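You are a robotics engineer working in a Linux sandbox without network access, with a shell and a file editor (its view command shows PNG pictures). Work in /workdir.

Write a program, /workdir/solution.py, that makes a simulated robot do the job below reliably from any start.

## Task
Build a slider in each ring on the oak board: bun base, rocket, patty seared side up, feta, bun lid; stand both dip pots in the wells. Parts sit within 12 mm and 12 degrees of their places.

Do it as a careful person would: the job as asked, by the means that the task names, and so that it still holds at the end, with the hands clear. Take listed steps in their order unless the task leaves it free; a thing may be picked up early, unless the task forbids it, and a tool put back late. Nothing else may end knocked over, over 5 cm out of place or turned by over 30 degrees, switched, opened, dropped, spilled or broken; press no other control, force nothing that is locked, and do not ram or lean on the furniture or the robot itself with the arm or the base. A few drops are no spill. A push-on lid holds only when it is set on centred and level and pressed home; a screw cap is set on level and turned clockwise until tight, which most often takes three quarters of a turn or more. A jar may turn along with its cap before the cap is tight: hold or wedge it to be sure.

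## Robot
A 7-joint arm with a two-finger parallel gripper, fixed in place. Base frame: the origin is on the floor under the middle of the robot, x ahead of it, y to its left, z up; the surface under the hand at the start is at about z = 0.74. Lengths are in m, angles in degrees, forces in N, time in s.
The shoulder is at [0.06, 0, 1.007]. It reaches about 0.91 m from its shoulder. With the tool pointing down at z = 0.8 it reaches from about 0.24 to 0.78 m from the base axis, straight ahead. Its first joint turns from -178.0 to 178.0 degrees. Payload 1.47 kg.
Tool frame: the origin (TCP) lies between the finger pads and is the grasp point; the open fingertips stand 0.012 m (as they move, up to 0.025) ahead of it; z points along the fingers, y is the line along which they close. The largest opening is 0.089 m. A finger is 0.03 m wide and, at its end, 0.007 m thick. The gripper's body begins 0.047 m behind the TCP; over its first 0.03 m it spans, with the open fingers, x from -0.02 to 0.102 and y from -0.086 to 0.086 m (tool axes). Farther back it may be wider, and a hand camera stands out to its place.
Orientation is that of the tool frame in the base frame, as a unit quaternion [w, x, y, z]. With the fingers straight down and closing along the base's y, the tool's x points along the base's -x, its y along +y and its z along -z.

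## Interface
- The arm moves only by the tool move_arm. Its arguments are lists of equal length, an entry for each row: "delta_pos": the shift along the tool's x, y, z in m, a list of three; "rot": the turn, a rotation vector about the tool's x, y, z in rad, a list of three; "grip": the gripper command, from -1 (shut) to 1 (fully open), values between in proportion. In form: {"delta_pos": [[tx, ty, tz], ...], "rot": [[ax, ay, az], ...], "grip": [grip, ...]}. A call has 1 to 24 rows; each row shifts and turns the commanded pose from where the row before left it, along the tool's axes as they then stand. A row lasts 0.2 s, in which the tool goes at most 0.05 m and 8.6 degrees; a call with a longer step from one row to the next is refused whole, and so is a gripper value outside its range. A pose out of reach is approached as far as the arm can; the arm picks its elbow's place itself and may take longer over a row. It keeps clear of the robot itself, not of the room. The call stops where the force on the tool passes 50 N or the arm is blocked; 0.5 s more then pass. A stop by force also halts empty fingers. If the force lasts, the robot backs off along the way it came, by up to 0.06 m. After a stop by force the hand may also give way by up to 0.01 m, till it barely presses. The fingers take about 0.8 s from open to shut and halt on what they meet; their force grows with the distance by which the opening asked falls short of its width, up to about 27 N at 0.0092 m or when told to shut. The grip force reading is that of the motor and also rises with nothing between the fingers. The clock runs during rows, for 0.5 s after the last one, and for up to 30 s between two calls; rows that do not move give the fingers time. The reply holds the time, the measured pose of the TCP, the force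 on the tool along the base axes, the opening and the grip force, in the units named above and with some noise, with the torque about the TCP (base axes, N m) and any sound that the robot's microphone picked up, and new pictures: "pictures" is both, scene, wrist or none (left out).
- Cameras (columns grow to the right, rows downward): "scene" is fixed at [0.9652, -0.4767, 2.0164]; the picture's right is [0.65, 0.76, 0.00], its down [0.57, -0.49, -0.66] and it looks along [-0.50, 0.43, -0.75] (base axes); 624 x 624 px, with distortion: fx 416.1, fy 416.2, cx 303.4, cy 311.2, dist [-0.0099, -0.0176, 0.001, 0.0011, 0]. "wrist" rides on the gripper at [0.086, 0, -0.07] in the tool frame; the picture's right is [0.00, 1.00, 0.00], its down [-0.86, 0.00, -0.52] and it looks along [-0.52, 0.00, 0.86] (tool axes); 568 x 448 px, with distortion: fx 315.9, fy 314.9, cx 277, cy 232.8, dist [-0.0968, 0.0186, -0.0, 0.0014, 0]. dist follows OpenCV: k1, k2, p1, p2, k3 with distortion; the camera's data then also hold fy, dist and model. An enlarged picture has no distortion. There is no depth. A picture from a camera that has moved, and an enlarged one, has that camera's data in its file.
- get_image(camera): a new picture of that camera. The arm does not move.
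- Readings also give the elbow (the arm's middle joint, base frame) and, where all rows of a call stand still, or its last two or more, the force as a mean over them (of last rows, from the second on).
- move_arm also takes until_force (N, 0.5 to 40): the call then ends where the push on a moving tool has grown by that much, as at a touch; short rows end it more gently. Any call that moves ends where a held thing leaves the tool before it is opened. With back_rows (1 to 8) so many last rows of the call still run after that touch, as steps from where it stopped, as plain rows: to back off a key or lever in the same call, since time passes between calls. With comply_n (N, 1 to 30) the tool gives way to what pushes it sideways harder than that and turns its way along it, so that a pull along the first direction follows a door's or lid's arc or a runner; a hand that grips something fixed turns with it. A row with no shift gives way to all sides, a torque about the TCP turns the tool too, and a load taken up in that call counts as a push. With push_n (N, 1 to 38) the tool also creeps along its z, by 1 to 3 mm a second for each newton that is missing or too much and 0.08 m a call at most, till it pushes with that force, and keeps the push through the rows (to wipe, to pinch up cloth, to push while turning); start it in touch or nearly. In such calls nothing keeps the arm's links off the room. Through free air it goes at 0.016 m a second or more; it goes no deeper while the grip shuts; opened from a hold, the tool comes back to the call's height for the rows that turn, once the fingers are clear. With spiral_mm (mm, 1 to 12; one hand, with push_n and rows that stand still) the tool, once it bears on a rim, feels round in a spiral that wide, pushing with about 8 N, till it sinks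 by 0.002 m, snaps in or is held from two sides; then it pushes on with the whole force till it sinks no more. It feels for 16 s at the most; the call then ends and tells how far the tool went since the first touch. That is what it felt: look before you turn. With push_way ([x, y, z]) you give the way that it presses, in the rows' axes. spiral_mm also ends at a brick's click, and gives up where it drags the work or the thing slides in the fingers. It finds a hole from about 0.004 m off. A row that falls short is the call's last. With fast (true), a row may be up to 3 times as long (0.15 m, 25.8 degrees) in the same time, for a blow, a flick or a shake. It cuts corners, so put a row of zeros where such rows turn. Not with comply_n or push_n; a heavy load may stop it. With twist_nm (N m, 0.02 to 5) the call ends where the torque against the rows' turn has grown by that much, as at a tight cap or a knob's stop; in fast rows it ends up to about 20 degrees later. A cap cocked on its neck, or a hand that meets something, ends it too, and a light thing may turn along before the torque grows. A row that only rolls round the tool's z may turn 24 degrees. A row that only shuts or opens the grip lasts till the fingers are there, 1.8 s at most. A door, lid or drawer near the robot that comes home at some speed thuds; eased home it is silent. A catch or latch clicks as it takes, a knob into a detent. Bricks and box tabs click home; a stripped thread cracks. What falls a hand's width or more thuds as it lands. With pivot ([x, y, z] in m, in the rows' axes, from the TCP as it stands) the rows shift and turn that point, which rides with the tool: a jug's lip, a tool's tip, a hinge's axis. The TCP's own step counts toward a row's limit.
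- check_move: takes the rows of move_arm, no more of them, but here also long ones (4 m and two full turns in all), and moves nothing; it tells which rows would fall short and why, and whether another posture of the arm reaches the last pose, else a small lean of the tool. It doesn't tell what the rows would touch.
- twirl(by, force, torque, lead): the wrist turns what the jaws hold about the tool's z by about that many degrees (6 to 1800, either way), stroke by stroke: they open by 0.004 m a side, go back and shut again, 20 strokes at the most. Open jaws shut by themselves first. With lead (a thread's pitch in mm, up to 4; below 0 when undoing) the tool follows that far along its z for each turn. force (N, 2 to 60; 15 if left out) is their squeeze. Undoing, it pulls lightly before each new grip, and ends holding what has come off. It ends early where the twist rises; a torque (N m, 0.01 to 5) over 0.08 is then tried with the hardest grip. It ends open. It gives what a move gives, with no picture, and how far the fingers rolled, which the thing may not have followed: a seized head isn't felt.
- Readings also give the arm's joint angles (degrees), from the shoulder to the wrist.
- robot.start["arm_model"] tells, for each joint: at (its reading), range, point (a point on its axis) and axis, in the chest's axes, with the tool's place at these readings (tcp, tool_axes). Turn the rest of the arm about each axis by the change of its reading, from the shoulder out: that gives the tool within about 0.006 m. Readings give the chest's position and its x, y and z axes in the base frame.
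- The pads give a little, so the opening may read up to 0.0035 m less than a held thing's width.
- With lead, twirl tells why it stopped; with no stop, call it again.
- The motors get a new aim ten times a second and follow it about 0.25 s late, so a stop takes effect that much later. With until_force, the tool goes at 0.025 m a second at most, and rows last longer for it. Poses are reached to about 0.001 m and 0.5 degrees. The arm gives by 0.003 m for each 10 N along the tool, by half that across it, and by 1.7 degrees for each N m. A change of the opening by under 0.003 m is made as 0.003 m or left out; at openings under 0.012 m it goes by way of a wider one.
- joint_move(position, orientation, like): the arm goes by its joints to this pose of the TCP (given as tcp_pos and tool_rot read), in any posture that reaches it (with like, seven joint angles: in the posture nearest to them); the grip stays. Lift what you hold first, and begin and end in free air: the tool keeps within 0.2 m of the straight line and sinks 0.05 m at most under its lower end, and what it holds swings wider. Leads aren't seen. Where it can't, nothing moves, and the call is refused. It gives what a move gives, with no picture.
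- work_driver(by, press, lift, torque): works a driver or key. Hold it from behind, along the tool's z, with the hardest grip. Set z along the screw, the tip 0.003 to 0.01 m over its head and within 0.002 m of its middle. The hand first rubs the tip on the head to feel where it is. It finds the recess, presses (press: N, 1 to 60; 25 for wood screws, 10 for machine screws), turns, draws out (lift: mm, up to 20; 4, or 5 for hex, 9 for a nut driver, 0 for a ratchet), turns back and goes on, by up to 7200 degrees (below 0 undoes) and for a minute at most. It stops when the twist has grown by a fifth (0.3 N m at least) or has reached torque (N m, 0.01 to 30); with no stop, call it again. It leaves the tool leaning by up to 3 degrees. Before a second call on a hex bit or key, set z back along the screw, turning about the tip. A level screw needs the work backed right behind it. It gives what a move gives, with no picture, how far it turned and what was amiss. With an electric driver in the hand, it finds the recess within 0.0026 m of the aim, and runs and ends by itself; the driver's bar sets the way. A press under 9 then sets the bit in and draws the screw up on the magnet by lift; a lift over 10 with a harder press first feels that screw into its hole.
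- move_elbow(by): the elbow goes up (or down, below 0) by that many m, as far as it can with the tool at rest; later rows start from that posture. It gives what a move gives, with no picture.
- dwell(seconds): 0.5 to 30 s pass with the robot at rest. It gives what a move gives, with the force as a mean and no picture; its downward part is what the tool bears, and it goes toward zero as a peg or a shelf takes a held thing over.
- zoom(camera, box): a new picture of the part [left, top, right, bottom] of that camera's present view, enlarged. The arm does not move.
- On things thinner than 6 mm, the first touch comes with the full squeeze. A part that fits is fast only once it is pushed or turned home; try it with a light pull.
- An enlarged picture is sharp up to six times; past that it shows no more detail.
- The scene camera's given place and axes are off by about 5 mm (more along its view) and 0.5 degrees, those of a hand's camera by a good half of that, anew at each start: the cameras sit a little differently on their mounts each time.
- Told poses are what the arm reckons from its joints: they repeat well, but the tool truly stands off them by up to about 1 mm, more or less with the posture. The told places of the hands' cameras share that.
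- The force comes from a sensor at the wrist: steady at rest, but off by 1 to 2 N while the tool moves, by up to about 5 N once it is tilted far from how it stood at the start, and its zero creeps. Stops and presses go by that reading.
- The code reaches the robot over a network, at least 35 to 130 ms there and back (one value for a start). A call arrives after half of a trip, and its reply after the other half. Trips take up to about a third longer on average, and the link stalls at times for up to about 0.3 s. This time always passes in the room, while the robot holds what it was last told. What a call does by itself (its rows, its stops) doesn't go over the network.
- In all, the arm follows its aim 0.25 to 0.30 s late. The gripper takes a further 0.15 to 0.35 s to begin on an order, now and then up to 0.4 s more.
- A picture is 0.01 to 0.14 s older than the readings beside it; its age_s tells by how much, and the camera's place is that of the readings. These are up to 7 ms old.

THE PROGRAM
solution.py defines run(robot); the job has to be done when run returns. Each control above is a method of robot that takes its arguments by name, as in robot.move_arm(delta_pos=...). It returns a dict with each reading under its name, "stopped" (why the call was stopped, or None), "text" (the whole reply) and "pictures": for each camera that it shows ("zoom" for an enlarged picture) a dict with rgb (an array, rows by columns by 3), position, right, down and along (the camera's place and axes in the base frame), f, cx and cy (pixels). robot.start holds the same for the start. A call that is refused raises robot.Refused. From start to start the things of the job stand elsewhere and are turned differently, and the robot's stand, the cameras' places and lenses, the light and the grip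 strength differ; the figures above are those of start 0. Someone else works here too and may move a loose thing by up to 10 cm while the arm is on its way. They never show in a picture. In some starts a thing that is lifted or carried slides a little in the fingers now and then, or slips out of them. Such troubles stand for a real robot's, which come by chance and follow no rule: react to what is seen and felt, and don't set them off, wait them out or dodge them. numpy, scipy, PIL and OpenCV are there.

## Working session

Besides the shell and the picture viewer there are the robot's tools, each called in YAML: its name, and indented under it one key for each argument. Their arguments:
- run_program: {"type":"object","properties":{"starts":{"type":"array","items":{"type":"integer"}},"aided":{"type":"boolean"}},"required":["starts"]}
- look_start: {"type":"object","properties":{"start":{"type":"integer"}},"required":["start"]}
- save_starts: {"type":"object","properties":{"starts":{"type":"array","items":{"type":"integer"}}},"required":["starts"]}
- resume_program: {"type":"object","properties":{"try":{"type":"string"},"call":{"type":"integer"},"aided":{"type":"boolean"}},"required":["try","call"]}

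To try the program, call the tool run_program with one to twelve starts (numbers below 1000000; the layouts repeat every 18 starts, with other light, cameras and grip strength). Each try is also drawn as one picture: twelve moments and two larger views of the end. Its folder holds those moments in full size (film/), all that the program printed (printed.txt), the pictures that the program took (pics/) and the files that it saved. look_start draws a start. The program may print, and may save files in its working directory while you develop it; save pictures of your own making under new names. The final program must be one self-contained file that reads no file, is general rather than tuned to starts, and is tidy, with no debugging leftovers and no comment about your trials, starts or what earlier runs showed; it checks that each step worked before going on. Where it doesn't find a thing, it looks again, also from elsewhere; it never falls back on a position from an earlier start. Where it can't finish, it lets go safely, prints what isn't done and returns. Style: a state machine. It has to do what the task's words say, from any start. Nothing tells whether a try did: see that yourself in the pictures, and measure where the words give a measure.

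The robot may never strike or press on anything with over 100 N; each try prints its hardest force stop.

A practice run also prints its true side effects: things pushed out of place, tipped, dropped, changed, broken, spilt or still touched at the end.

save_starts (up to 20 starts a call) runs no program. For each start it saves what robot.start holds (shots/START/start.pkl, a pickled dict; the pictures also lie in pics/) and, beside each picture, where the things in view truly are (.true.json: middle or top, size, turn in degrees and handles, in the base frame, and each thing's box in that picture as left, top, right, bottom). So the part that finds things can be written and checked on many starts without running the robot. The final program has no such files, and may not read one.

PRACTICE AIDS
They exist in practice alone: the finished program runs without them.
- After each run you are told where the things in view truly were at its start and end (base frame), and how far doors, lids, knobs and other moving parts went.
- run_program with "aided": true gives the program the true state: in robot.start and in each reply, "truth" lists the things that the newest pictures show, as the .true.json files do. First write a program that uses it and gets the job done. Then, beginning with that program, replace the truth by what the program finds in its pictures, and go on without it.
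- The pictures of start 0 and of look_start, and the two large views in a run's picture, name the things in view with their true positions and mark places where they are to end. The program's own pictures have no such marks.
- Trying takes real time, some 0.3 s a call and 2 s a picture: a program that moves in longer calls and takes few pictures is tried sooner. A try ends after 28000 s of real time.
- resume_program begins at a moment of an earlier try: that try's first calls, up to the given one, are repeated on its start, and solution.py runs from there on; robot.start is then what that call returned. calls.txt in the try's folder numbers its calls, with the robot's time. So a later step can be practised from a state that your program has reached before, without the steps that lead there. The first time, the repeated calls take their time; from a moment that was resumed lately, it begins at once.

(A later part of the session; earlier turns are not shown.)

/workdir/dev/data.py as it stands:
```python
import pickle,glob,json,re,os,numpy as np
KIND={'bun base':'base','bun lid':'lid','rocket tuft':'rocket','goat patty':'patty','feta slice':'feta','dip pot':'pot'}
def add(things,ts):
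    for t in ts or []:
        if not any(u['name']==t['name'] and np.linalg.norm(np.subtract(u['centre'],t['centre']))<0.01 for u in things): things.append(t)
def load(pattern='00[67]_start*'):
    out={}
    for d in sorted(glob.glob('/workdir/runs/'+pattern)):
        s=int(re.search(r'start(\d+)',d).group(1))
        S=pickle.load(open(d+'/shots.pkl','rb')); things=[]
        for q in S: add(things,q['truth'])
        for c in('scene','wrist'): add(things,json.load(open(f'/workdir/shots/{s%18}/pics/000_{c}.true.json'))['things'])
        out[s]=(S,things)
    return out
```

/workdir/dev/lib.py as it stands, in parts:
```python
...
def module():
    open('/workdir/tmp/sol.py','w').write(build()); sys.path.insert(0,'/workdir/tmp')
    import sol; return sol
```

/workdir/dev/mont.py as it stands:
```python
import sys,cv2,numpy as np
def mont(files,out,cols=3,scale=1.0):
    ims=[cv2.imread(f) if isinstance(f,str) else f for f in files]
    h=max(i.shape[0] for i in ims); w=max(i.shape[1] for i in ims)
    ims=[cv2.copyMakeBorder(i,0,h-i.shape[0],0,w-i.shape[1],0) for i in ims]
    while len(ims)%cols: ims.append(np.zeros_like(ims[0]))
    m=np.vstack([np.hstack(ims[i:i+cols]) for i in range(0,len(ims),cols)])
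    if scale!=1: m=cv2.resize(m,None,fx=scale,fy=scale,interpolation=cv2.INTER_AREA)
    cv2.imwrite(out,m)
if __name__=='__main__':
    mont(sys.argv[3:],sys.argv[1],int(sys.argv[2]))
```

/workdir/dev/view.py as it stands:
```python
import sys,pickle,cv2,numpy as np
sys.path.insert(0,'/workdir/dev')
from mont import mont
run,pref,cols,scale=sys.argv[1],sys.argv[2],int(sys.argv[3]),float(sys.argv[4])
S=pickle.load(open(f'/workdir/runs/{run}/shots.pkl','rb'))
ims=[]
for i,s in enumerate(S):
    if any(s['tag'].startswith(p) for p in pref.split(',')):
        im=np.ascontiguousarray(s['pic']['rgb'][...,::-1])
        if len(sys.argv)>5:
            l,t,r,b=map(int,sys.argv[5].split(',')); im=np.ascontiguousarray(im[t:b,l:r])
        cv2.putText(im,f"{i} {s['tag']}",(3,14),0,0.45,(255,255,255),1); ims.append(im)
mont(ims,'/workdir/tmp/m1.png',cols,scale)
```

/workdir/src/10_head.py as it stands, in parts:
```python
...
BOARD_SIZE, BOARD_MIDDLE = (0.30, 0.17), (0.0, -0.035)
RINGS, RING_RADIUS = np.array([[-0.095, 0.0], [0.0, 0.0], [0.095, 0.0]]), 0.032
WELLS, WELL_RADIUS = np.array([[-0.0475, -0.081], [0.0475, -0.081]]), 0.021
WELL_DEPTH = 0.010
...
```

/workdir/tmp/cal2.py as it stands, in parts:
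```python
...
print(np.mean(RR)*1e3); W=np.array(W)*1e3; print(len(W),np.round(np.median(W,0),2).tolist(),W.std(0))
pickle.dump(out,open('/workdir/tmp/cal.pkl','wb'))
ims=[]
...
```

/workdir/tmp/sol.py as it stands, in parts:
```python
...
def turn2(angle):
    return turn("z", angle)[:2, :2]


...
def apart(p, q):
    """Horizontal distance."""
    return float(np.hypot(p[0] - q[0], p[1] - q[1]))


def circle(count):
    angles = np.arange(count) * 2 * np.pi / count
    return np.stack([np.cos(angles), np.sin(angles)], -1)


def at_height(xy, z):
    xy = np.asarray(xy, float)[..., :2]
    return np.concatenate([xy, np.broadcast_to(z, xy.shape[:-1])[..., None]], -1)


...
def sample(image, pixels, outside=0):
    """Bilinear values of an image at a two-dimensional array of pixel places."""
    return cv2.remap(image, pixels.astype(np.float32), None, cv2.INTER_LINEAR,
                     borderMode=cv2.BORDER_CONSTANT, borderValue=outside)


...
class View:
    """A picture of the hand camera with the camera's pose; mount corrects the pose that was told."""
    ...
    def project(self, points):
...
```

View /workdir/start0/pics/000_scene.png

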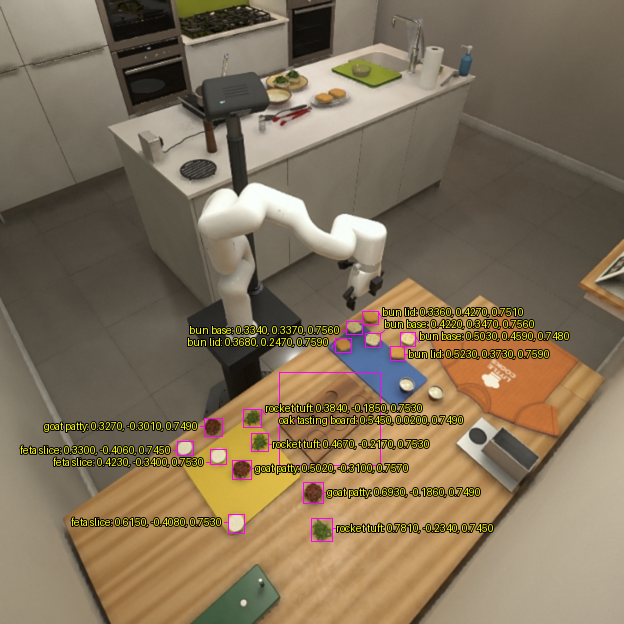

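View /workdir/tmp/m1.png

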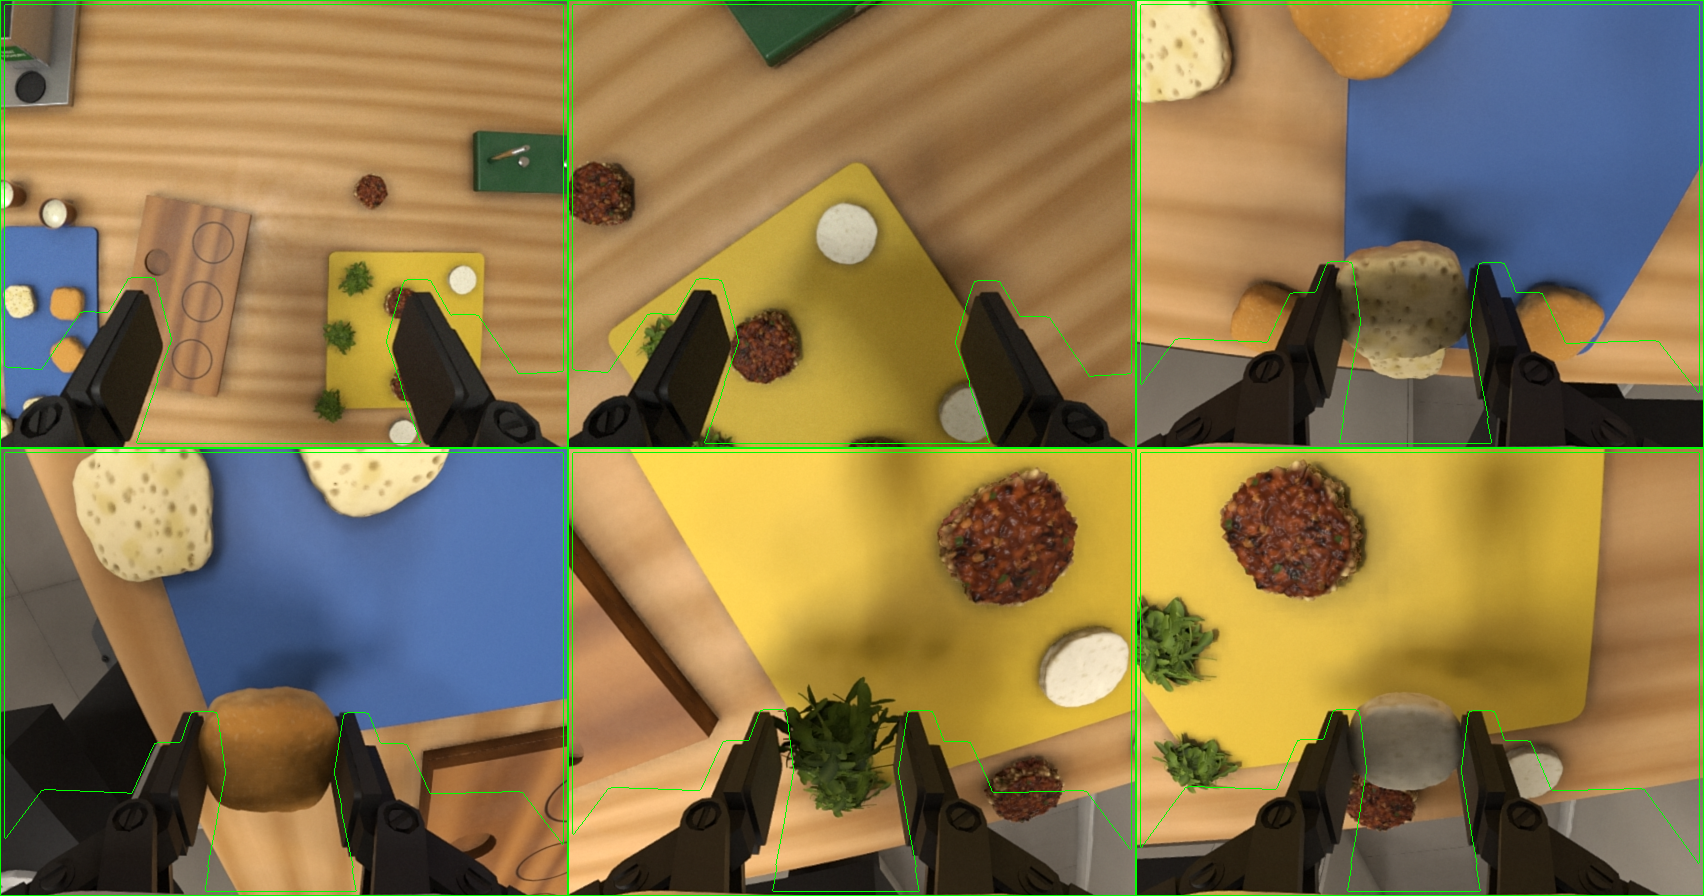

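```bash
cd /workdir && cat > tmp/d.py <<'E'
import sys; sys.path.insert(0,'/workdir/dev')
from data import *
D=load()
names={}
for s,(S,T) in D.items():
    for t in T: names.setdefault(t['name'],[]).append(t)
for n,ts in names.items(): print(n,len(ts),ts[0]['size'],{k:v for k,v in ts[0].items() if k not in('name','size','box')})
def dist(p,t):
    y=np.radians(t['yaw']); d=np.array(p[:2])-t['centre'][:2]; l=np.array([d[0]*np.cos(y)+d[1]*np.sin(y),-d[0]*np.sin(y)+d[1]*np.cos(y)])
    return np.linalg.norm(np.maximum(np.abs(l)-np.array(t['size'][:2])/2,0))
for s,(S,T) in D.items():
    P=[t for t in T if t['name'] in KIND]; o=[]
    for t in T:
        if t['name'] not in KIND and 'board' not in t['name'] and 'centre' in t:
            q=min(P,key=lambda p:dist(p['centre'],t)); o.append('%s %.0f(%s)'%(t['name'][:10],1e3*dist(q['centre'],t),KIND[q['name']]))
    print(s,len(P),o)
E
python3 tmp/d.py | cut -c1-260; cat runs/007_start19/calls.txt | head -5; ls runs/007_start19
```

```text
oak tasting board 15 [0.3, 0.17, 0.018] {'centre': [0.54, 0.019, 0.749], 'yaw': -84.0, 'tilt': 0, 'foot_top_z': [0.74, 0.758]}
bun base 45 [0.054, 0.054, 0.016] {'centre': [0.368, 0.334, 0.756], 'yaw': 90.0, 'tilt': 0, 'foot_top_z': [0.748, 0.764]}
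rocket tuft 45 [0.05, 0.05, 0.01] {'centre': [0.385, -0.185, 0.751], 'yaw': 94.0, 'tilt': 16, 'foot_top_z': [0.74, 0.763]}
goat patty 45 [0.052, 0.052, 0.018] {'centre': [0.328, -0.398, 0.749], 'yaw': 101.0, 'tilt': 0, 'foot_top_z': [0.74, 0.758]}
feta slice 45 [0.044, 0.044, 0.011] {'centre': [0.459, -0.409, 0.753], 'yaw': 84.0, 'tilt': 0, 'foot_top_z': [0.748, 0.759]}
bun lid 45 [0.054, 0.054, 0.022] {'centre': [0.433, 0.252, 0.759], 'yaw': 169.0, 'tilt': 0, 'foot_top_z': [0.748, 0.769]}
dip pot 28 [0.05, 0.05, 0.036] {'centre': [0.719, 0.298, 0.758], 'yaw': 148.0, 'tilt': 0, 'foot_top_z': [0.74, 0.776]}
bun board 12 [0.18, 0.34, 0.008] {'centre': [0.497, 0.29, 0.744], 'yaw': -90.0, 'tilt': 0, 'foot_top_z': [0.74, 0.748]}
filling board 10 [0.26, 0.26, 0.008] {'centre': [0.523, -0.309, 0.744], 'yaw': -85.0, 'tilt': 0, 'foot_top_z': [0.74, 0.748]}
press base 9 [0.24, 0.1, 0.102] {'centre': [0.782, -0.54, 0.791], 'yaw': -90.0, 'tilt': 0, 'foot_top_z': [0.74, 0.842]}
pump stand 10 [0.14, 0.2, 0.1] {'centre': [0.972, 0.325, 0.79], 'yaw': -90.0, 'tilt': 0, 'foot_top_z': [0.74, 0.84]}
1 3.5 s joint_move
2 5.2 s move_arm
3 5.2 s get_image
4 7.7 s move_arm
5 7.8 s get_image
calls.txt
film
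film.png
pics
printed.txt
shots.pkl
solution.pyTraceback (most recent call last):
  File "/workdir/tmp/d.py", line 7, in <module>
    for n,ts in names.items(): print(n,len(ts),ts[0]['size'],{k:v for k,v in ts[0].items() if k not in('name','size','box')})
                                               ~~~~~^^^^^^^^
KeyError: 'size'
```

```bash
cd /workdir && sed -i "s/ts\[0\]\['size'\],/ts[0].get('size'),/; s/and 'centre' in t:/and 'centre' in t and 'size' in t and 'yaw' in t:/" tmp/d.py && python3 tmp/d.py | tail -n +12 | cut -c1-260; python3 dev/view.py 007_start19 survey 3 0.9
```

```text
orange t-shirt 10 None {'centre': [0.814, 0.639, 0.747], 'corners': [[0.647, 0.871, 0.748], [0.562, 0.525, 0.748], [1.066, 0.524, 0.748], [0.98, 0.871, 0.747]], 'top_z': 0.754, 'own_corners': [[0.98, 0.871, 0.747], [0.647, 0.871, 0.748], [0.562, 0.525, 0.748],
blue t-shirt 10 None {'centre': [0.814, 0.639, 0.742], 'corners': [[0.647, 0.871, 0.742], [0.561, 0.524, 0.742], [1.066, 0.524, 0.742], [0.98, 0.871, 0.742]], 'top_z': 0.745, 'own_corners': [[0.98, 0.871, 0.742], [0.647, 0.871, 0.742], [0.561, 0.524, 0.742], [
brown carton left bottom flap 3 None {'centre': [0.604, 0.275, 0.483], 'handles': [[0.572, 0.25, 0.484]], 'moves': 'turns', 'axis': [0.0, -1.0, 0.03], 'pivot': [0.645, 0.275, 0.483], 'now': 0.0, 'shut_open': [90.0, 0.0]}
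feta box 5 [0.085, 0.052, 0.036] {'centre': [0.669, 0.658, 0.501], 'yaw': 0.0, 'tilt': 0, 'foot_top_z': [0.483, 0.519]}
breadcrumb box 4 [0.09, 0.05, 0.04] {'centre': [0.669, 0.512, 0.503], 'yaw': 0.0, 'tilt': 0, 'foot_top_z': [0.483, 0.523]}
label feeder 1 [0.12, 0.118, 0.075] {'centre': [0.653, -0.19, 0.512], 'yaw': -90.0, 'tilt': 0, 'foot_top_z': [0.475, 0.55]}
brown carton left wall 1 None {'centre': [0.692, 0.275, 0.483], 'moves': 'turns', 'axis': [-1.0, 0.0, 0.0], 'pivot': [0.692, 0.195, 0.484], 'now': 2.0, 'shut_open': [90.0, 0.0]}
brown carton back bottom flap 1 None {'centre': [0.601, 0.08, 0.486], 'handles': [[0.568, 0.043, 0.486]], 'moves': 'turns', 'axis': [0.0, -1.0, 0.0], 'pivot': [0.641, 0.08, 0.486], 'now': 0.0, 'shut_open': [90.0, 0.0]}
16 17 ['press base 153(feta)', 'pump stand 153(pot)']
17 17 ['press base 121(patty)', 'pump stand 155(pot)', 'feta box 113(base)']
3 17 ['press base 86(feta)', 'pump stand 148(pot)']
19 17 []
20 17 ['press base 122(feta)', 'pump stand 163(pot)', 'breadcrumb 44(base)', 'feta box 125(base)']
22 15 []
23 17 []
25 17 ['press base 88(feta)', 'pump stand 147(pot)']
26 17 ['press base 115(feta)', 'pump stand 173(pot)']
27 17 ['press base 112(patty)', 'pump stand 159(pot)', 'breadcrumb 68(pot)', 'feta box 145(base)']
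29 17 []
30 17 ['pump stand 153(pot)']
31 17 []
32 17 ['label feed 42(patty)', 'press base 82(feta)', 'pump stand 146(pot)', 'breadcrumb 72(base)', 'feta box 123(base)']
33 17 ['press base 126(feta)', 'pump stand 193(pot)', 'breadcrumb 38(lid)', 'feta box 83(lid)']
```

View /workdir/tmp/m1.png

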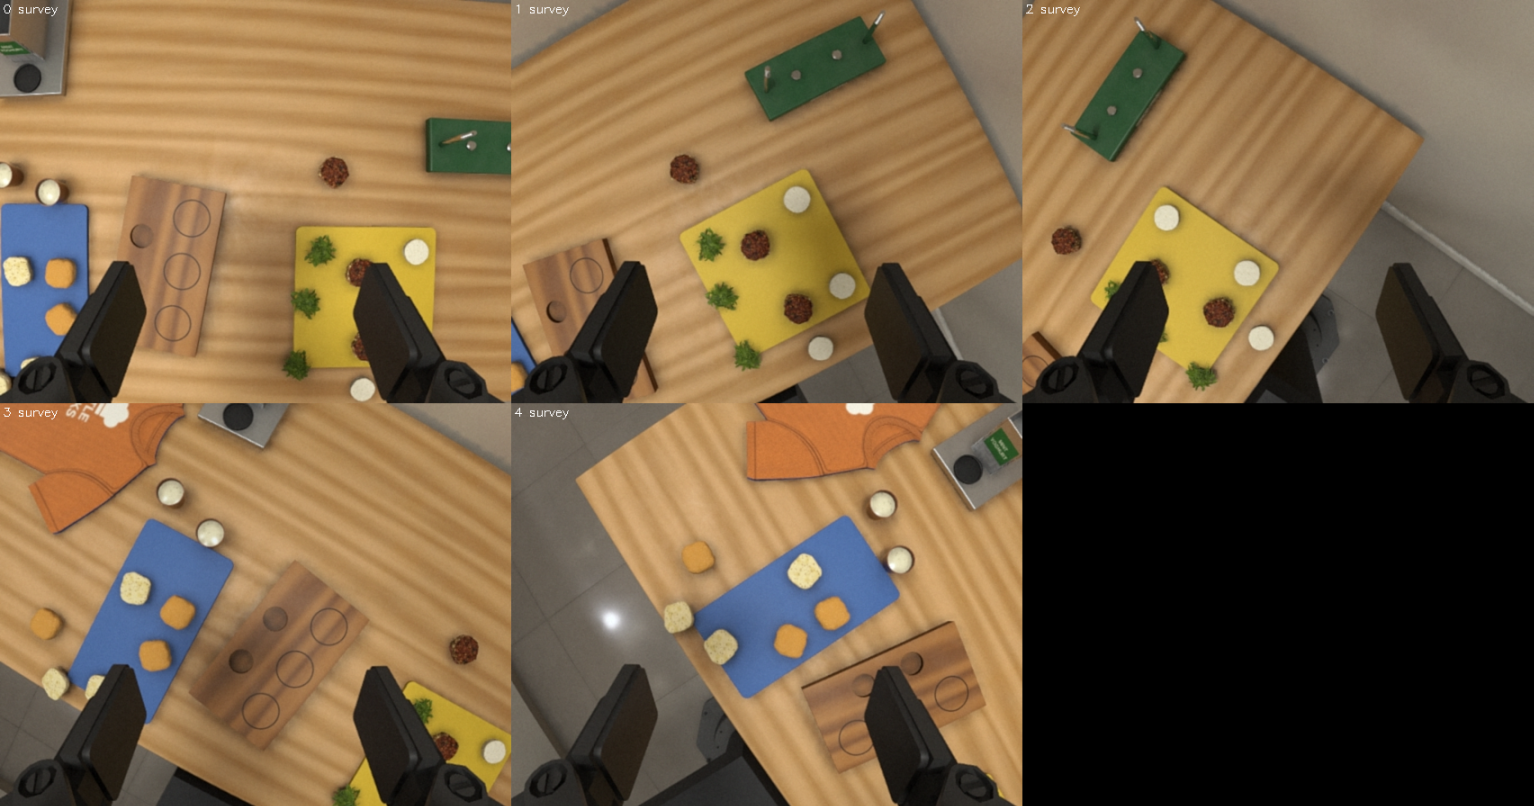

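```bash
cd /workdir && sed -i 's/\[0.095, 0.0\]\]), 0.032/[0.095, 0.0]]), 0.0318/; s/-0.081\], \[0.0475, -0.081\]\]), 0.021/-0.082], [0.0475, -0.082]]), 0.0213/' src/10_head.py && cat > tmp/e.py <<'E'
import sys,time; sys.path.insert(0,'/workdir/dev')
from data import *; from lib import module; import cv2
m=module(); np.set_printoptions(precision=2,suppress=True,linewidth=200)
D=load(); cal=pickle.load(open('/workdir/tmp/cal.pkl','rb'))
def feat(rgb):
    l=np.log(cv2.GaussianBlur(rgb.astype(np.float32),(0,0),0.8)+6); a=l[...,0]-l[...,1]; b=l[...,2]-l[...,1]
    return np.stack([-.37*a+.93*b,.93*a+.37*b,l[...,1]],-1)
ST={}
rng=np.random.default_rng(0)
for s,(S,T) in D.items():
    V=[m.View(q['pic'],(q['p'],q['R']),q['width'],cal[s][0]) for q in S]
    F=[feat(v.rgb) for v in V]
    f=np.concatenate([x[v.clear>.5] for x,v in zip(F[:5],V[:5])]); w=f[(f[:,0]<-.25)&(f[:,0]>-.9)&(f[:,1]>-.1)&(f[:,2]>4)]
    ref=np.median(w,0); print(s,ref,len(w)/len(f))
    P=[t for t in T if t['name'] in KIND]
    for i,(v,x) in enumerate(zip(V,F)):
        x=x-ref; wd=(abs(x[...,0])<.15)&(abs(x[...,1])<.07)&(v.clear>.5)
        if wd.mean()<.05: continue
        x[...,2]-=np.median(x[...,2][wd])
        def put(k,pts):
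            px=v.project(pts)[None]; ok=m.sample(v.clear,px)[0]>.99
            if ok.sum()>10: ST.setdefault(k,{}).setdefault(s,[]).append(m.sample(x,px)[0][ok])
        for t in T:
            if t['name'] in KIND and t['tilt']<3:
                r=np.sqrt(rng.random(80))*t['size'][0]*.38; put(KIND[t['name']],m.at_height(t['centre'][:2]+m.circle(80)*r[:,None],t['foot_top_z'][1]-.003))
            elif 'board' in t['name'] or t['name']=='press base':
                p=t['centre'][:2]+((rng.random((300,2))-.5)*(np.array(t['size'][:2])-.02))@m.turn2(t['yaw']).T
                p=p[np.array([min(m.apart(q,u['centre']) for u in P)>.05 for q in p])]
                put(t['name'],m.at_height(p,min(.77,t['foot_top_z'][1])))
        ST.setdefault('wood',{}).setdefault(s,[]).append(x[(abs(x[...,0])<.25)&(abs(x[...,1])<.1)&(v.clear>.5)][::200])
for k,d in ST.items():
    per=np.array([np.median(np.concatenate(x),0) for x in d.values()]); al=np.concatenate([np.concatenate(x) for x in d.values()])
    print('%-18s'%k,'p2',np.percentile(al,2,0),'p16',np.percentile(al,16,0),'med',np.median(al,0),'p84',np.percentile(al,84,0),'p98',np.percentile(al,98,0),'start range',per.min(0),per.max(0))
E
python3 tmp/e.py
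```

```text
16 [-0.4   0.02  5.17] 0.6086232803032974
17 [-0.5   0.1   4.95] 0.552274461533742
3 [-0.53  0.14  4.8 ] 0.7104914216111413
19 [-0.48  0.08  4.93] 0.694897280673139
20 [-0.42  0.13  4.88] 0.5557771781560122
22 [-0.44  0.08  4.9 ] 0.5608932532165033
23 [-0.57  0.13  4.86] 0.6907037074156022
25 [-0.54  0.11  4.93] 0.6247289852326852
26 [-0.42  0.04  4.99] 0.6625588918308566
27 [-0.49  0.11  5.  ] 0.5660463519995008
29 [-0.5   0.1   4.93] 0.659492538071878
30 [-0.49  0.09  5.06] 0.713580434964942
31 [-0.53  0.11  4.93] 0.7034833136682723
32 [-0.54  0.09  4.89] 0.6257782901850115
33 [-0.49  0.08  5.01] 0.7054764126089458
oak tasting board  p2 [-0.15  0.05 -0.83] p16 [-0.07  0.06 -0.51] med [ 0.02  0.08 -0.28] p84 [ 0.09  0.1  -0.12] p98 [ 0.16  0.12 -0.03] start range [-0.    0.08 -0.31] [ 0.03  0.08 -0.24]
base               p2 [ 0.04 -0.17 -0.  ] p16 [ 0.1  -0.13  0.21] med [ 0.15 -0.12  0.35] p84 [ 0.19 -0.11  0.41] p98 [ 0.23 -0.1   0.47] start range [ 0.14 -0.14  0.3 ] [ 0.19 -0.11  0.38]
rocket             p2 [-0.55 -0.68 -0.96] p16 [-0.42 -0.63 -0.6 ] med [-0.32 -0.57 -0.39] p84 [-0.22 -0.51 -0.23] p98 [-0.09 -0.24 -0.03] start range [-0.36 -0.59 -0.43] [-0.29 -0.56 -0.33]
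patty              p2 [-0.34  0.11 -1.45] p16 [-0.22  0.23 -1.14] med [-0.12  0.3  -0.95] p84 [-0.02  0.34 -0.78] p98 [ 0.11  0.37 -0.58] start range [-0.14  0.29 -0.99] [-0.11  0.3  -0.93]
feta               p2 [ 0.28 -0.1   0.09] p16 [ 0.33 -0.1   0.35] med [ 0.34 -0.09  0.45] p84 [ 0.35 -0.09  0.53] p98 [ 0.4  -0.02  0.6 ] start range [ 0.33 -0.1   0.39] [ 0.37 -0.04  0.48]
lid                p2 [-0.35 -0.06 -0.34] p16 [-0.31 -0.05 -0.15] med [-0.29 -0.04  0.04] p84 [-0.27 -0.03  0.11] p98 [-0.24 -0.01  0.15] start range [-0.3  -0.05 -0.02] [-0.28 -0.04  0.06]
pot                p2 [ 0.26 -0.13 -0.05] p16 [ 0.29 -0.11  0.22] med [ 0.3  -0.11  0.35] p84 [ 0.32 -0.1   0.43] p98 [ 0.42 -0.04  0.52] start range [ 0.29 -0.11  0.3 ] [ 0.31 -0.08  0.39]
bun board          p2 [ 0.89 -0.26 -0.63] p16 [ 0.91 -0.23 -0.43] med [ 0.94 -0.22 -0.27] p84 [ 0.96 -0.2  -0.2 ] p98 [ 0.99 -0.18 -0.15] start range [ 0.93 -0.22 -0.31] [ 0.96 -0.21 -0.23]
filling board      p2 [-0.63 -0.33 -0.19] p16 [-0.58 -0.31  0.11] med [-0.5  -0.28  0.23] p84 [-0.4  -0.25  0.35] p98 [-0.36 -0.24  0.4 ] start range [-0.53 -0.29  0.19] [-0.48 -0.27  0.28]
press base         p2 [ 0.01 -0.71 -0.74] p16 [ 0.23 -0.67 -0.56] med [ 0.25 -0.62 -0.49] p84 [ 0.27 -0.54 -0.43] p98 [ 0.31 -0.07 -0.21] start range [ 0.25 -0.63 -0.52] [ 0.26 -0.6  -0.44]
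wood               p2 [-0.12 -0.02 -0.61] p16 [-0.06 -0.01 -0.2 ] med [ 0.01  0.   -0.01] p84 [0.06 0.03 0.1 ] p98 [0.14 0.09 0.19] start range [ 0.   -0.   -0.02] [ 0.01  0.   -0.01]
```

```bash
cd /workdir && cat > src/35_colour.py <<'E'


# ---------------------------------------------------------------------------------------- colours

WOOD, OAK, BLUE, YELLOW, CRUMB, CRUST, GREEN, SEARED, WHITE, GREY, CLOTH, OTHER = range(12)

# Paleness, redness and brightness against the table's wood, then the spread of paleness and of
# redness, and the spread of brightness downward (shadows) and upward.
PALETTE = {
    WOOD: (0.00, 0.00, 0.00, 0.075, 0.03, 0.45, 0.2),
    OAK: (0.00, 0.08, -0.25, 0.09, 0.03, 0.5, 0.2),
    BLUE: (0.92, -0.22, -0.27, 0.12, 0.06, 0.6, 0.2),
    YELLOW: (-0.52, -0.28, 0.20, 0.10, 0.04, 0.6, 0.2),
    CRUMB: (0.14, -0.13, 0.33, 0.06, 0.03, 0.5, 0.2),
    CRUST: (-0.30, -0.04, 0.00, 0.06, 0.035, 0.5, 0.2),
    GREEN: (-0.30, -0.56, -0.45, 0.15, 0.08, 0.8, 0.25),
    SEARED: (-0.11, 0.28, -1.00, 0.13, 0.08, 0.7, 0.2),
    WHITE: (0.33, -0.09, 0.40, 0.05, 0.035, 0.3, 0.3),
    GREY: (0.36, -0.09, -0.60, 0.08, 0.04, 0.9, 0.3),
    CLOTH: (-0.24, 0.17, -0.25, 0.07, 0.04, 0.25, 0.2),
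}
GROUND = (WOOD, OAK, BLUE, YELLOW)


def shades(rgb):
    """Paleness, redness and brightness on a log scale, where light and exposure only shift them."""
    level = np.log(cv2.GaussianBlur(rgb.astype(np.float32), (0, 0), 0.8) + 6)
    red, blue = level[..., 0] - level[..., 1], level[..., 2] - level[..., 1]
    return np.stack([0.93 * blue - 0.37 * red, 0.93 * red + 0.37 * blue, level[..., 1]], -1)


def wood_shade(views):
    """The table's shade, which fills most of an overview and stands for the light's colour."""
    seen = np.concatenate([shades(view.rgb)[view.clear > 0.5] for view in views])
    return np.median(seen[(np.abs(seen[:, 0] + 0.55) < 0.35) & (seen[:, 1] > -0.1) & (seen[:, 2] > 4)], 0)


def label_colours(view, wood):
    """Give each pixel of the view the likeliest colour of the palette."""
    shade = shades(view.rgb) - wood
    table = np.array(list(PALETTE.values()), np.float32)[:, :, None, None]
    cost = ((shade[..., 0] - table[:, 0]) / table[:, 3]) ** 2 + ((shade[..., 1] - table[:, 1]) / table[:, 4]) ** 2
    light = shade[..., 2] - table[:, 2]
    ground = [light[colour][(cost[colour] < 3) & (view.clear > 0.5)] for colour in GROUND]
    light -= np.percentile(np.concatenate(ground + [[0.0]]), 55)
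    cost += (light / np.where(light < 0, table[:, 5], table[:, 6])) ** 2
    labels = (cost + 2 * np.log(table[:, 3] * table[:, 4])).argmin(0)
    view.labels = np.where(cost.min(0) < 25, labels, OTHER).astype(np.uint8)
E
cat > dev/perc.py <<'E'
import sys,time; sys.path.insert(0,'/workdir/dev')
from data import *; from lib import module; import cv2
from mont import mont
m=module(); np.set_printoptions(precision=1,suppress=True,linewidth=200)
PAL=np.array([[110,140,170],[70,100,150],[200,90,30],[0,220,230],[200,255,200],[0,110,255],[0,170,0],[0,0,160],[255,255,255],[110,110,110],[200,0,200],[0,0,0]],'u1')
def lab(v):
    im=PAL[v.labels]; im[v.clear<.5]//=3; return im
def views(S,mount):
    V=[m.View(q['pic'],(q['p'],q['R']),q['width'],mount) for q in S]
    w=m.wood_shade(V[:5])
    for v in V: m.label_colours(v,w)
    return V
E
cat > tmp/f.py <<'E'
import sys; sys.path.insert(0,'/workdir/dev')
from perc import *
D=load(); cal=pickle.load(open('/workdir/tmp/cal.pkl','rb')); ims=[]
for s,idx in((16,(1,3,22)),(23,(1,4,21)),(26,(2,4,24))):
    S=D[s][0]; t=time.time(); V=views(S,cal[s][0]); print((time.time()-t)/len(V))
    for i in idx: ims+=[np.ascontiguousarray(V[i].rgb[...,::-1]),lab(V[i])]
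mont(ims,'/workdir/tmp/m1.png',6,0.58)
E
python3 tmp/f.py
```

```text
0.05337752745701717
0.05045063972473145
0.04660635728102464
```

View /workdir/tmp/m1.png

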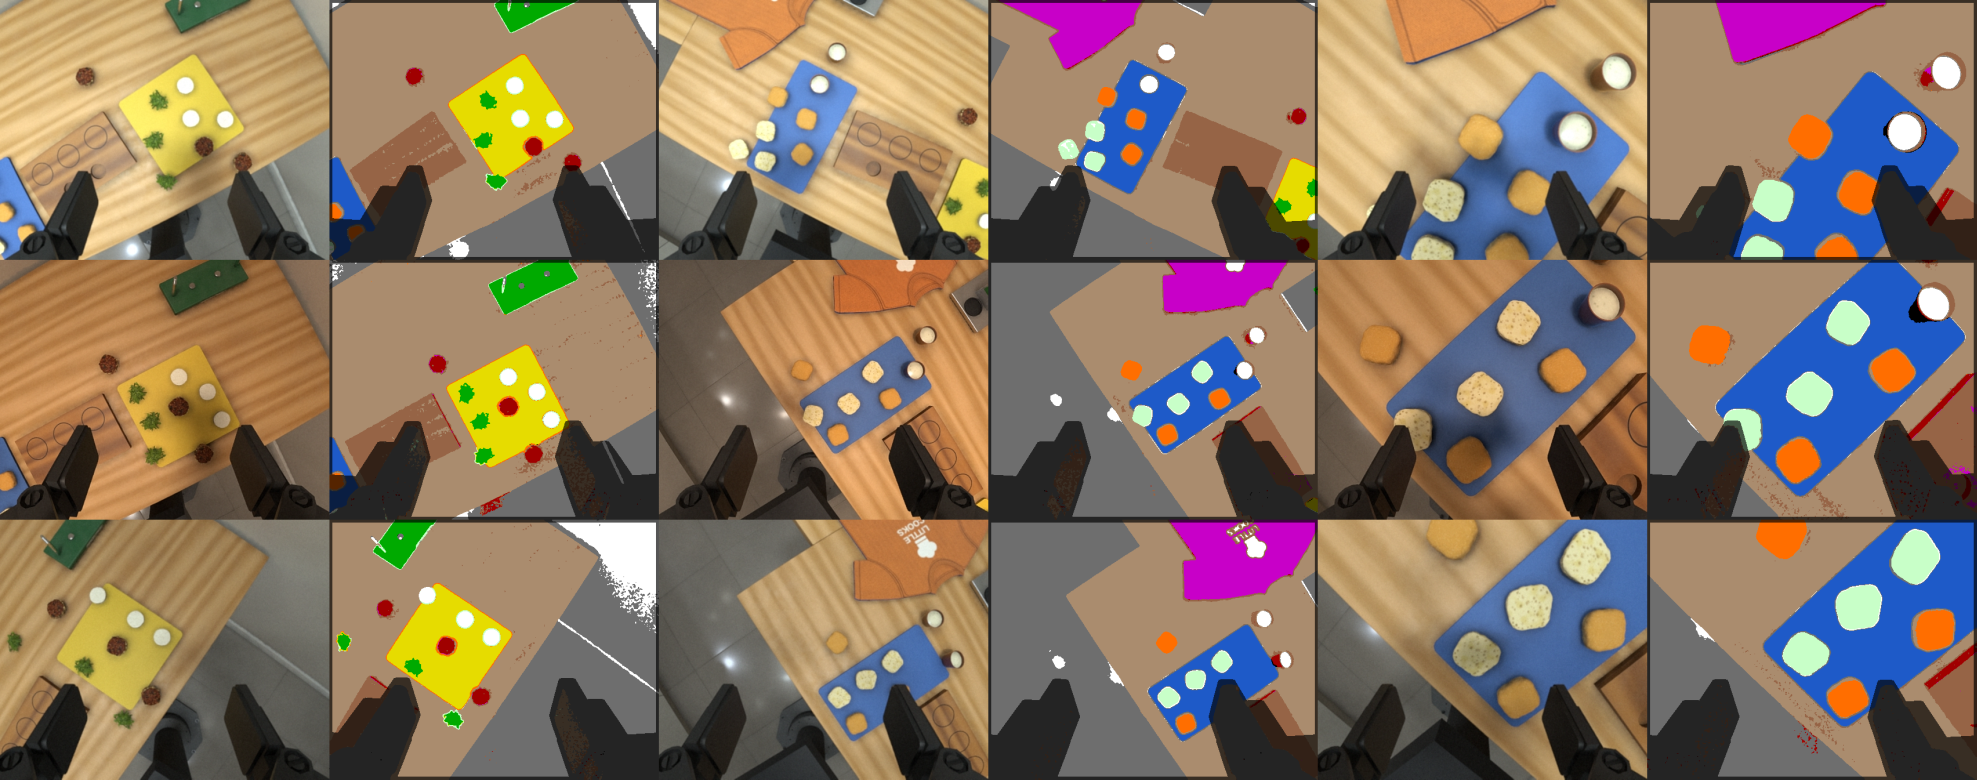

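```bash
cd /workdir && cp -r src tmp/src_v0 && python3 - <<'E'
import pickle
s=pickle.load(open('/workdir/shots/0/start.pkl','rb'))
print(s.keys()); am=s['arm_model']; print(am if not isinstance(am,dict) else {k:v for k,v in am.items()})
E
grep -h "J \[" runs/003_start0/printed.txt runs/004_start0/printed.txt runs/005_start6/printed.txt | cut -c1-200 | sed -n '1,6p;20,26p'
```

```text
dict_keys(['stopped', 'text', 'time_s', 'tcp_pos', 'tool_rot', 'ft_force', 'wrist_torque', 'width', 'gripper_force', 'joint angles', 'elbow', 'chest position', 'chest axes', 'pictures', 'arm_model'])
{'at': [37.1, -9.06, -0.61, 114.62, -0.11, 74.37, -143.54], 'range': [[-175.0, 175.0], [-116.0, 118.0], [-175.0, 175.0], [-3.0, 181.0], [-175.0, 175.0], [-95.0, 178.0], [-175.0, 175.0]], 'point': [[0.06, 0.0, 0.0], [0.06, 0.0, 0.0], [0.0232, -0.0278, 0.2893], [0.0649, 0.003, 0.2976], [0.3468, 0.2116, 0.2804], [0.3468, 0.2116, 0.2804], [0.408, 0.2569, 0.1835]], 'axis': [[0.0, 0.0, 1.0], [-0.6032, 0.7976, 0.0], [-0.1256, -0.095, 0.9875], [-0.5948, 0.8039, 0.0017], [0.7742, 0.5734, -0.2682], [-0.5952, 0.8036, -0.0002], [0.0011, 0.0006, -1.0]], 'slides': [False, False, False, False, False, False, False], 'tcp': [0.4082, 0.257, 0.0337], 'tool_axes': [[-1.0, -0.0012, -0.0011], [-0.0012, 1.0, 0.0006], [0.0011, 0.0006, -1.0]]}
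closed t 6.4 p [ 0.4199 -0.0005  1.0996] F [0.1, 0.3, 0.6] w 0.0 gf 21.4 J [47.8, -58.4, -30.0, 142.9, -42.0, 65.1, 33.9] None
w0.089 t 8.2 p [ 0.4199 -0.0005  1.0995] F [0.0, 0.4, 0.4] w 0.0889 gf 0.0 J [47.8, -58.4, -30.0, 142.9, -42.0, 65.1, 33.9] None
w0.07 t 9.6 p [ 0.4199 -0.0005  1.0995] F [0.1, 0.3, 0.6] w 0.07 gf 0.0 J [47.8, -58.4, -30.0, 142.9, -42.0, 65.1, 33.9] None
w0.06 t 10.8 p [ 0.4199 -0.0005  1.0996] F [0.1, 0.4, 0.5] w 0.0601 gf 0.1 J [47.8, -58.4, -30.0, 142.9, -42.0, 65.1, 33.9] None
w0.055 t 12.0 p [ 0.4199 -0.0005  1.0996] F [0.1, 0.4, 0.6] w 0.0548 gf 0.1 J [47.8, -58.4, -30.0, 142.9, -42.0, 65.1, 33.9] None
w0.052 t 13.4 p [ 0.4199 -0.0005  1.0996] F [0.2, 0.4, 0.5] w 0.0519 gf 0.1 J [47.8, -58.4, -30.0, 142.9, -42.0, 65.1, 33.9] None
pre t 45.1 p [0.3799 0.0494 0.7722] F [0.0, 0.0, 0.0] w 0.0649 gf 0.1 J [75.0, -6.4, -69.3, 158.6, -14.0, 24.4, 18.9] None
touch 0.065 t 48.6 p [0.3796 0.0497 0.76  ] F [-0.3, -0.4, 1.5] w 0.0651 gf 0.1 J [81.8, 0.9, -72.5, 159.0, 2.6, 20.9, 7.1] stopped in row 15: the force on the tool changed by as much as was asked; th
   dwell t 49.7 p [0.3796 0.0497 0.7601] F [-0.5, -0.4, 1.0] w 0.0651 gf 0.8 J [81.8, 0.9, -72.5, 159.0, 2.6, 20.9, 7.0] None
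pre t 53.5 p [0.3798 0.0493 0.7725] F [0.2, -0.1, -0.4] w 0.0539 gf 0.1 J [77.5, -7.2, -72.1, 158.5, -16.5, 24.6, 20.6] None
touch 0.054 t 56.4 p [0.3802 0.0497 0.7624] F [0.2, -0.1, 0.8] w 0.0539 gf 0.0 J [86.3, -1.0, -78.1, 158.9, -2.5, 21.3, 10.6] stopped in row 12: the force on the tool changed by as much as was asked; 
   dwell t 57.5 p [0.3802 0.0497 0.7624] F [0.3, -0.1, 0.5] w 0.0539 gf 0.2 J [86.3, -1.0, -78.1, 158.9, -2.6, 21.3, 10.6] None
pre t 61.3 p [0.3802 0.0497 0.7728] F [0.1, 0.0, 0.0] w 0.044 gf 0.1 J [78.8, -7.7, -73.7, 158.4, -17.7, 24.7, 21.5] None
```

```bash
cd /workdir && cat > tmp/g.py <<'E'
import sys; sys.path.insert(0,'/workdir/dev')
from perc import *
D=load(); cal=pickle.load(open('/workdir/tmp/cal.pkl','rb')); ims=[]
for s in (16,23,19,26,31):
    S=D[s][0]; V=views(S,cal[s][0])
    for q,v in zip(S,V):
        if q['tag'].endswith('pot'):
            u,w=v.project(np.array(q['target']['centre'])).astype(int); 
            a=np.hstack([v.rgb[w-55:w+55,u-55:u+55,::-1],lab(v)[w-55:w+55,u-55:u+55]]); a=cv2.resize(a,None,fx=2.5,fy=2.5,interpolation=cv2.INTER_CUBIC)
            cv2.putText(a,'%d tilt %d'%(s,q['target']['tilt']),(3,14),0,.5,(255,255,255)); ims.append(a)
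mont(ims[:9],'/workdir/tmp/m1.png',3)
E
python3 tmp/g.py
```

```text
(no output)
```

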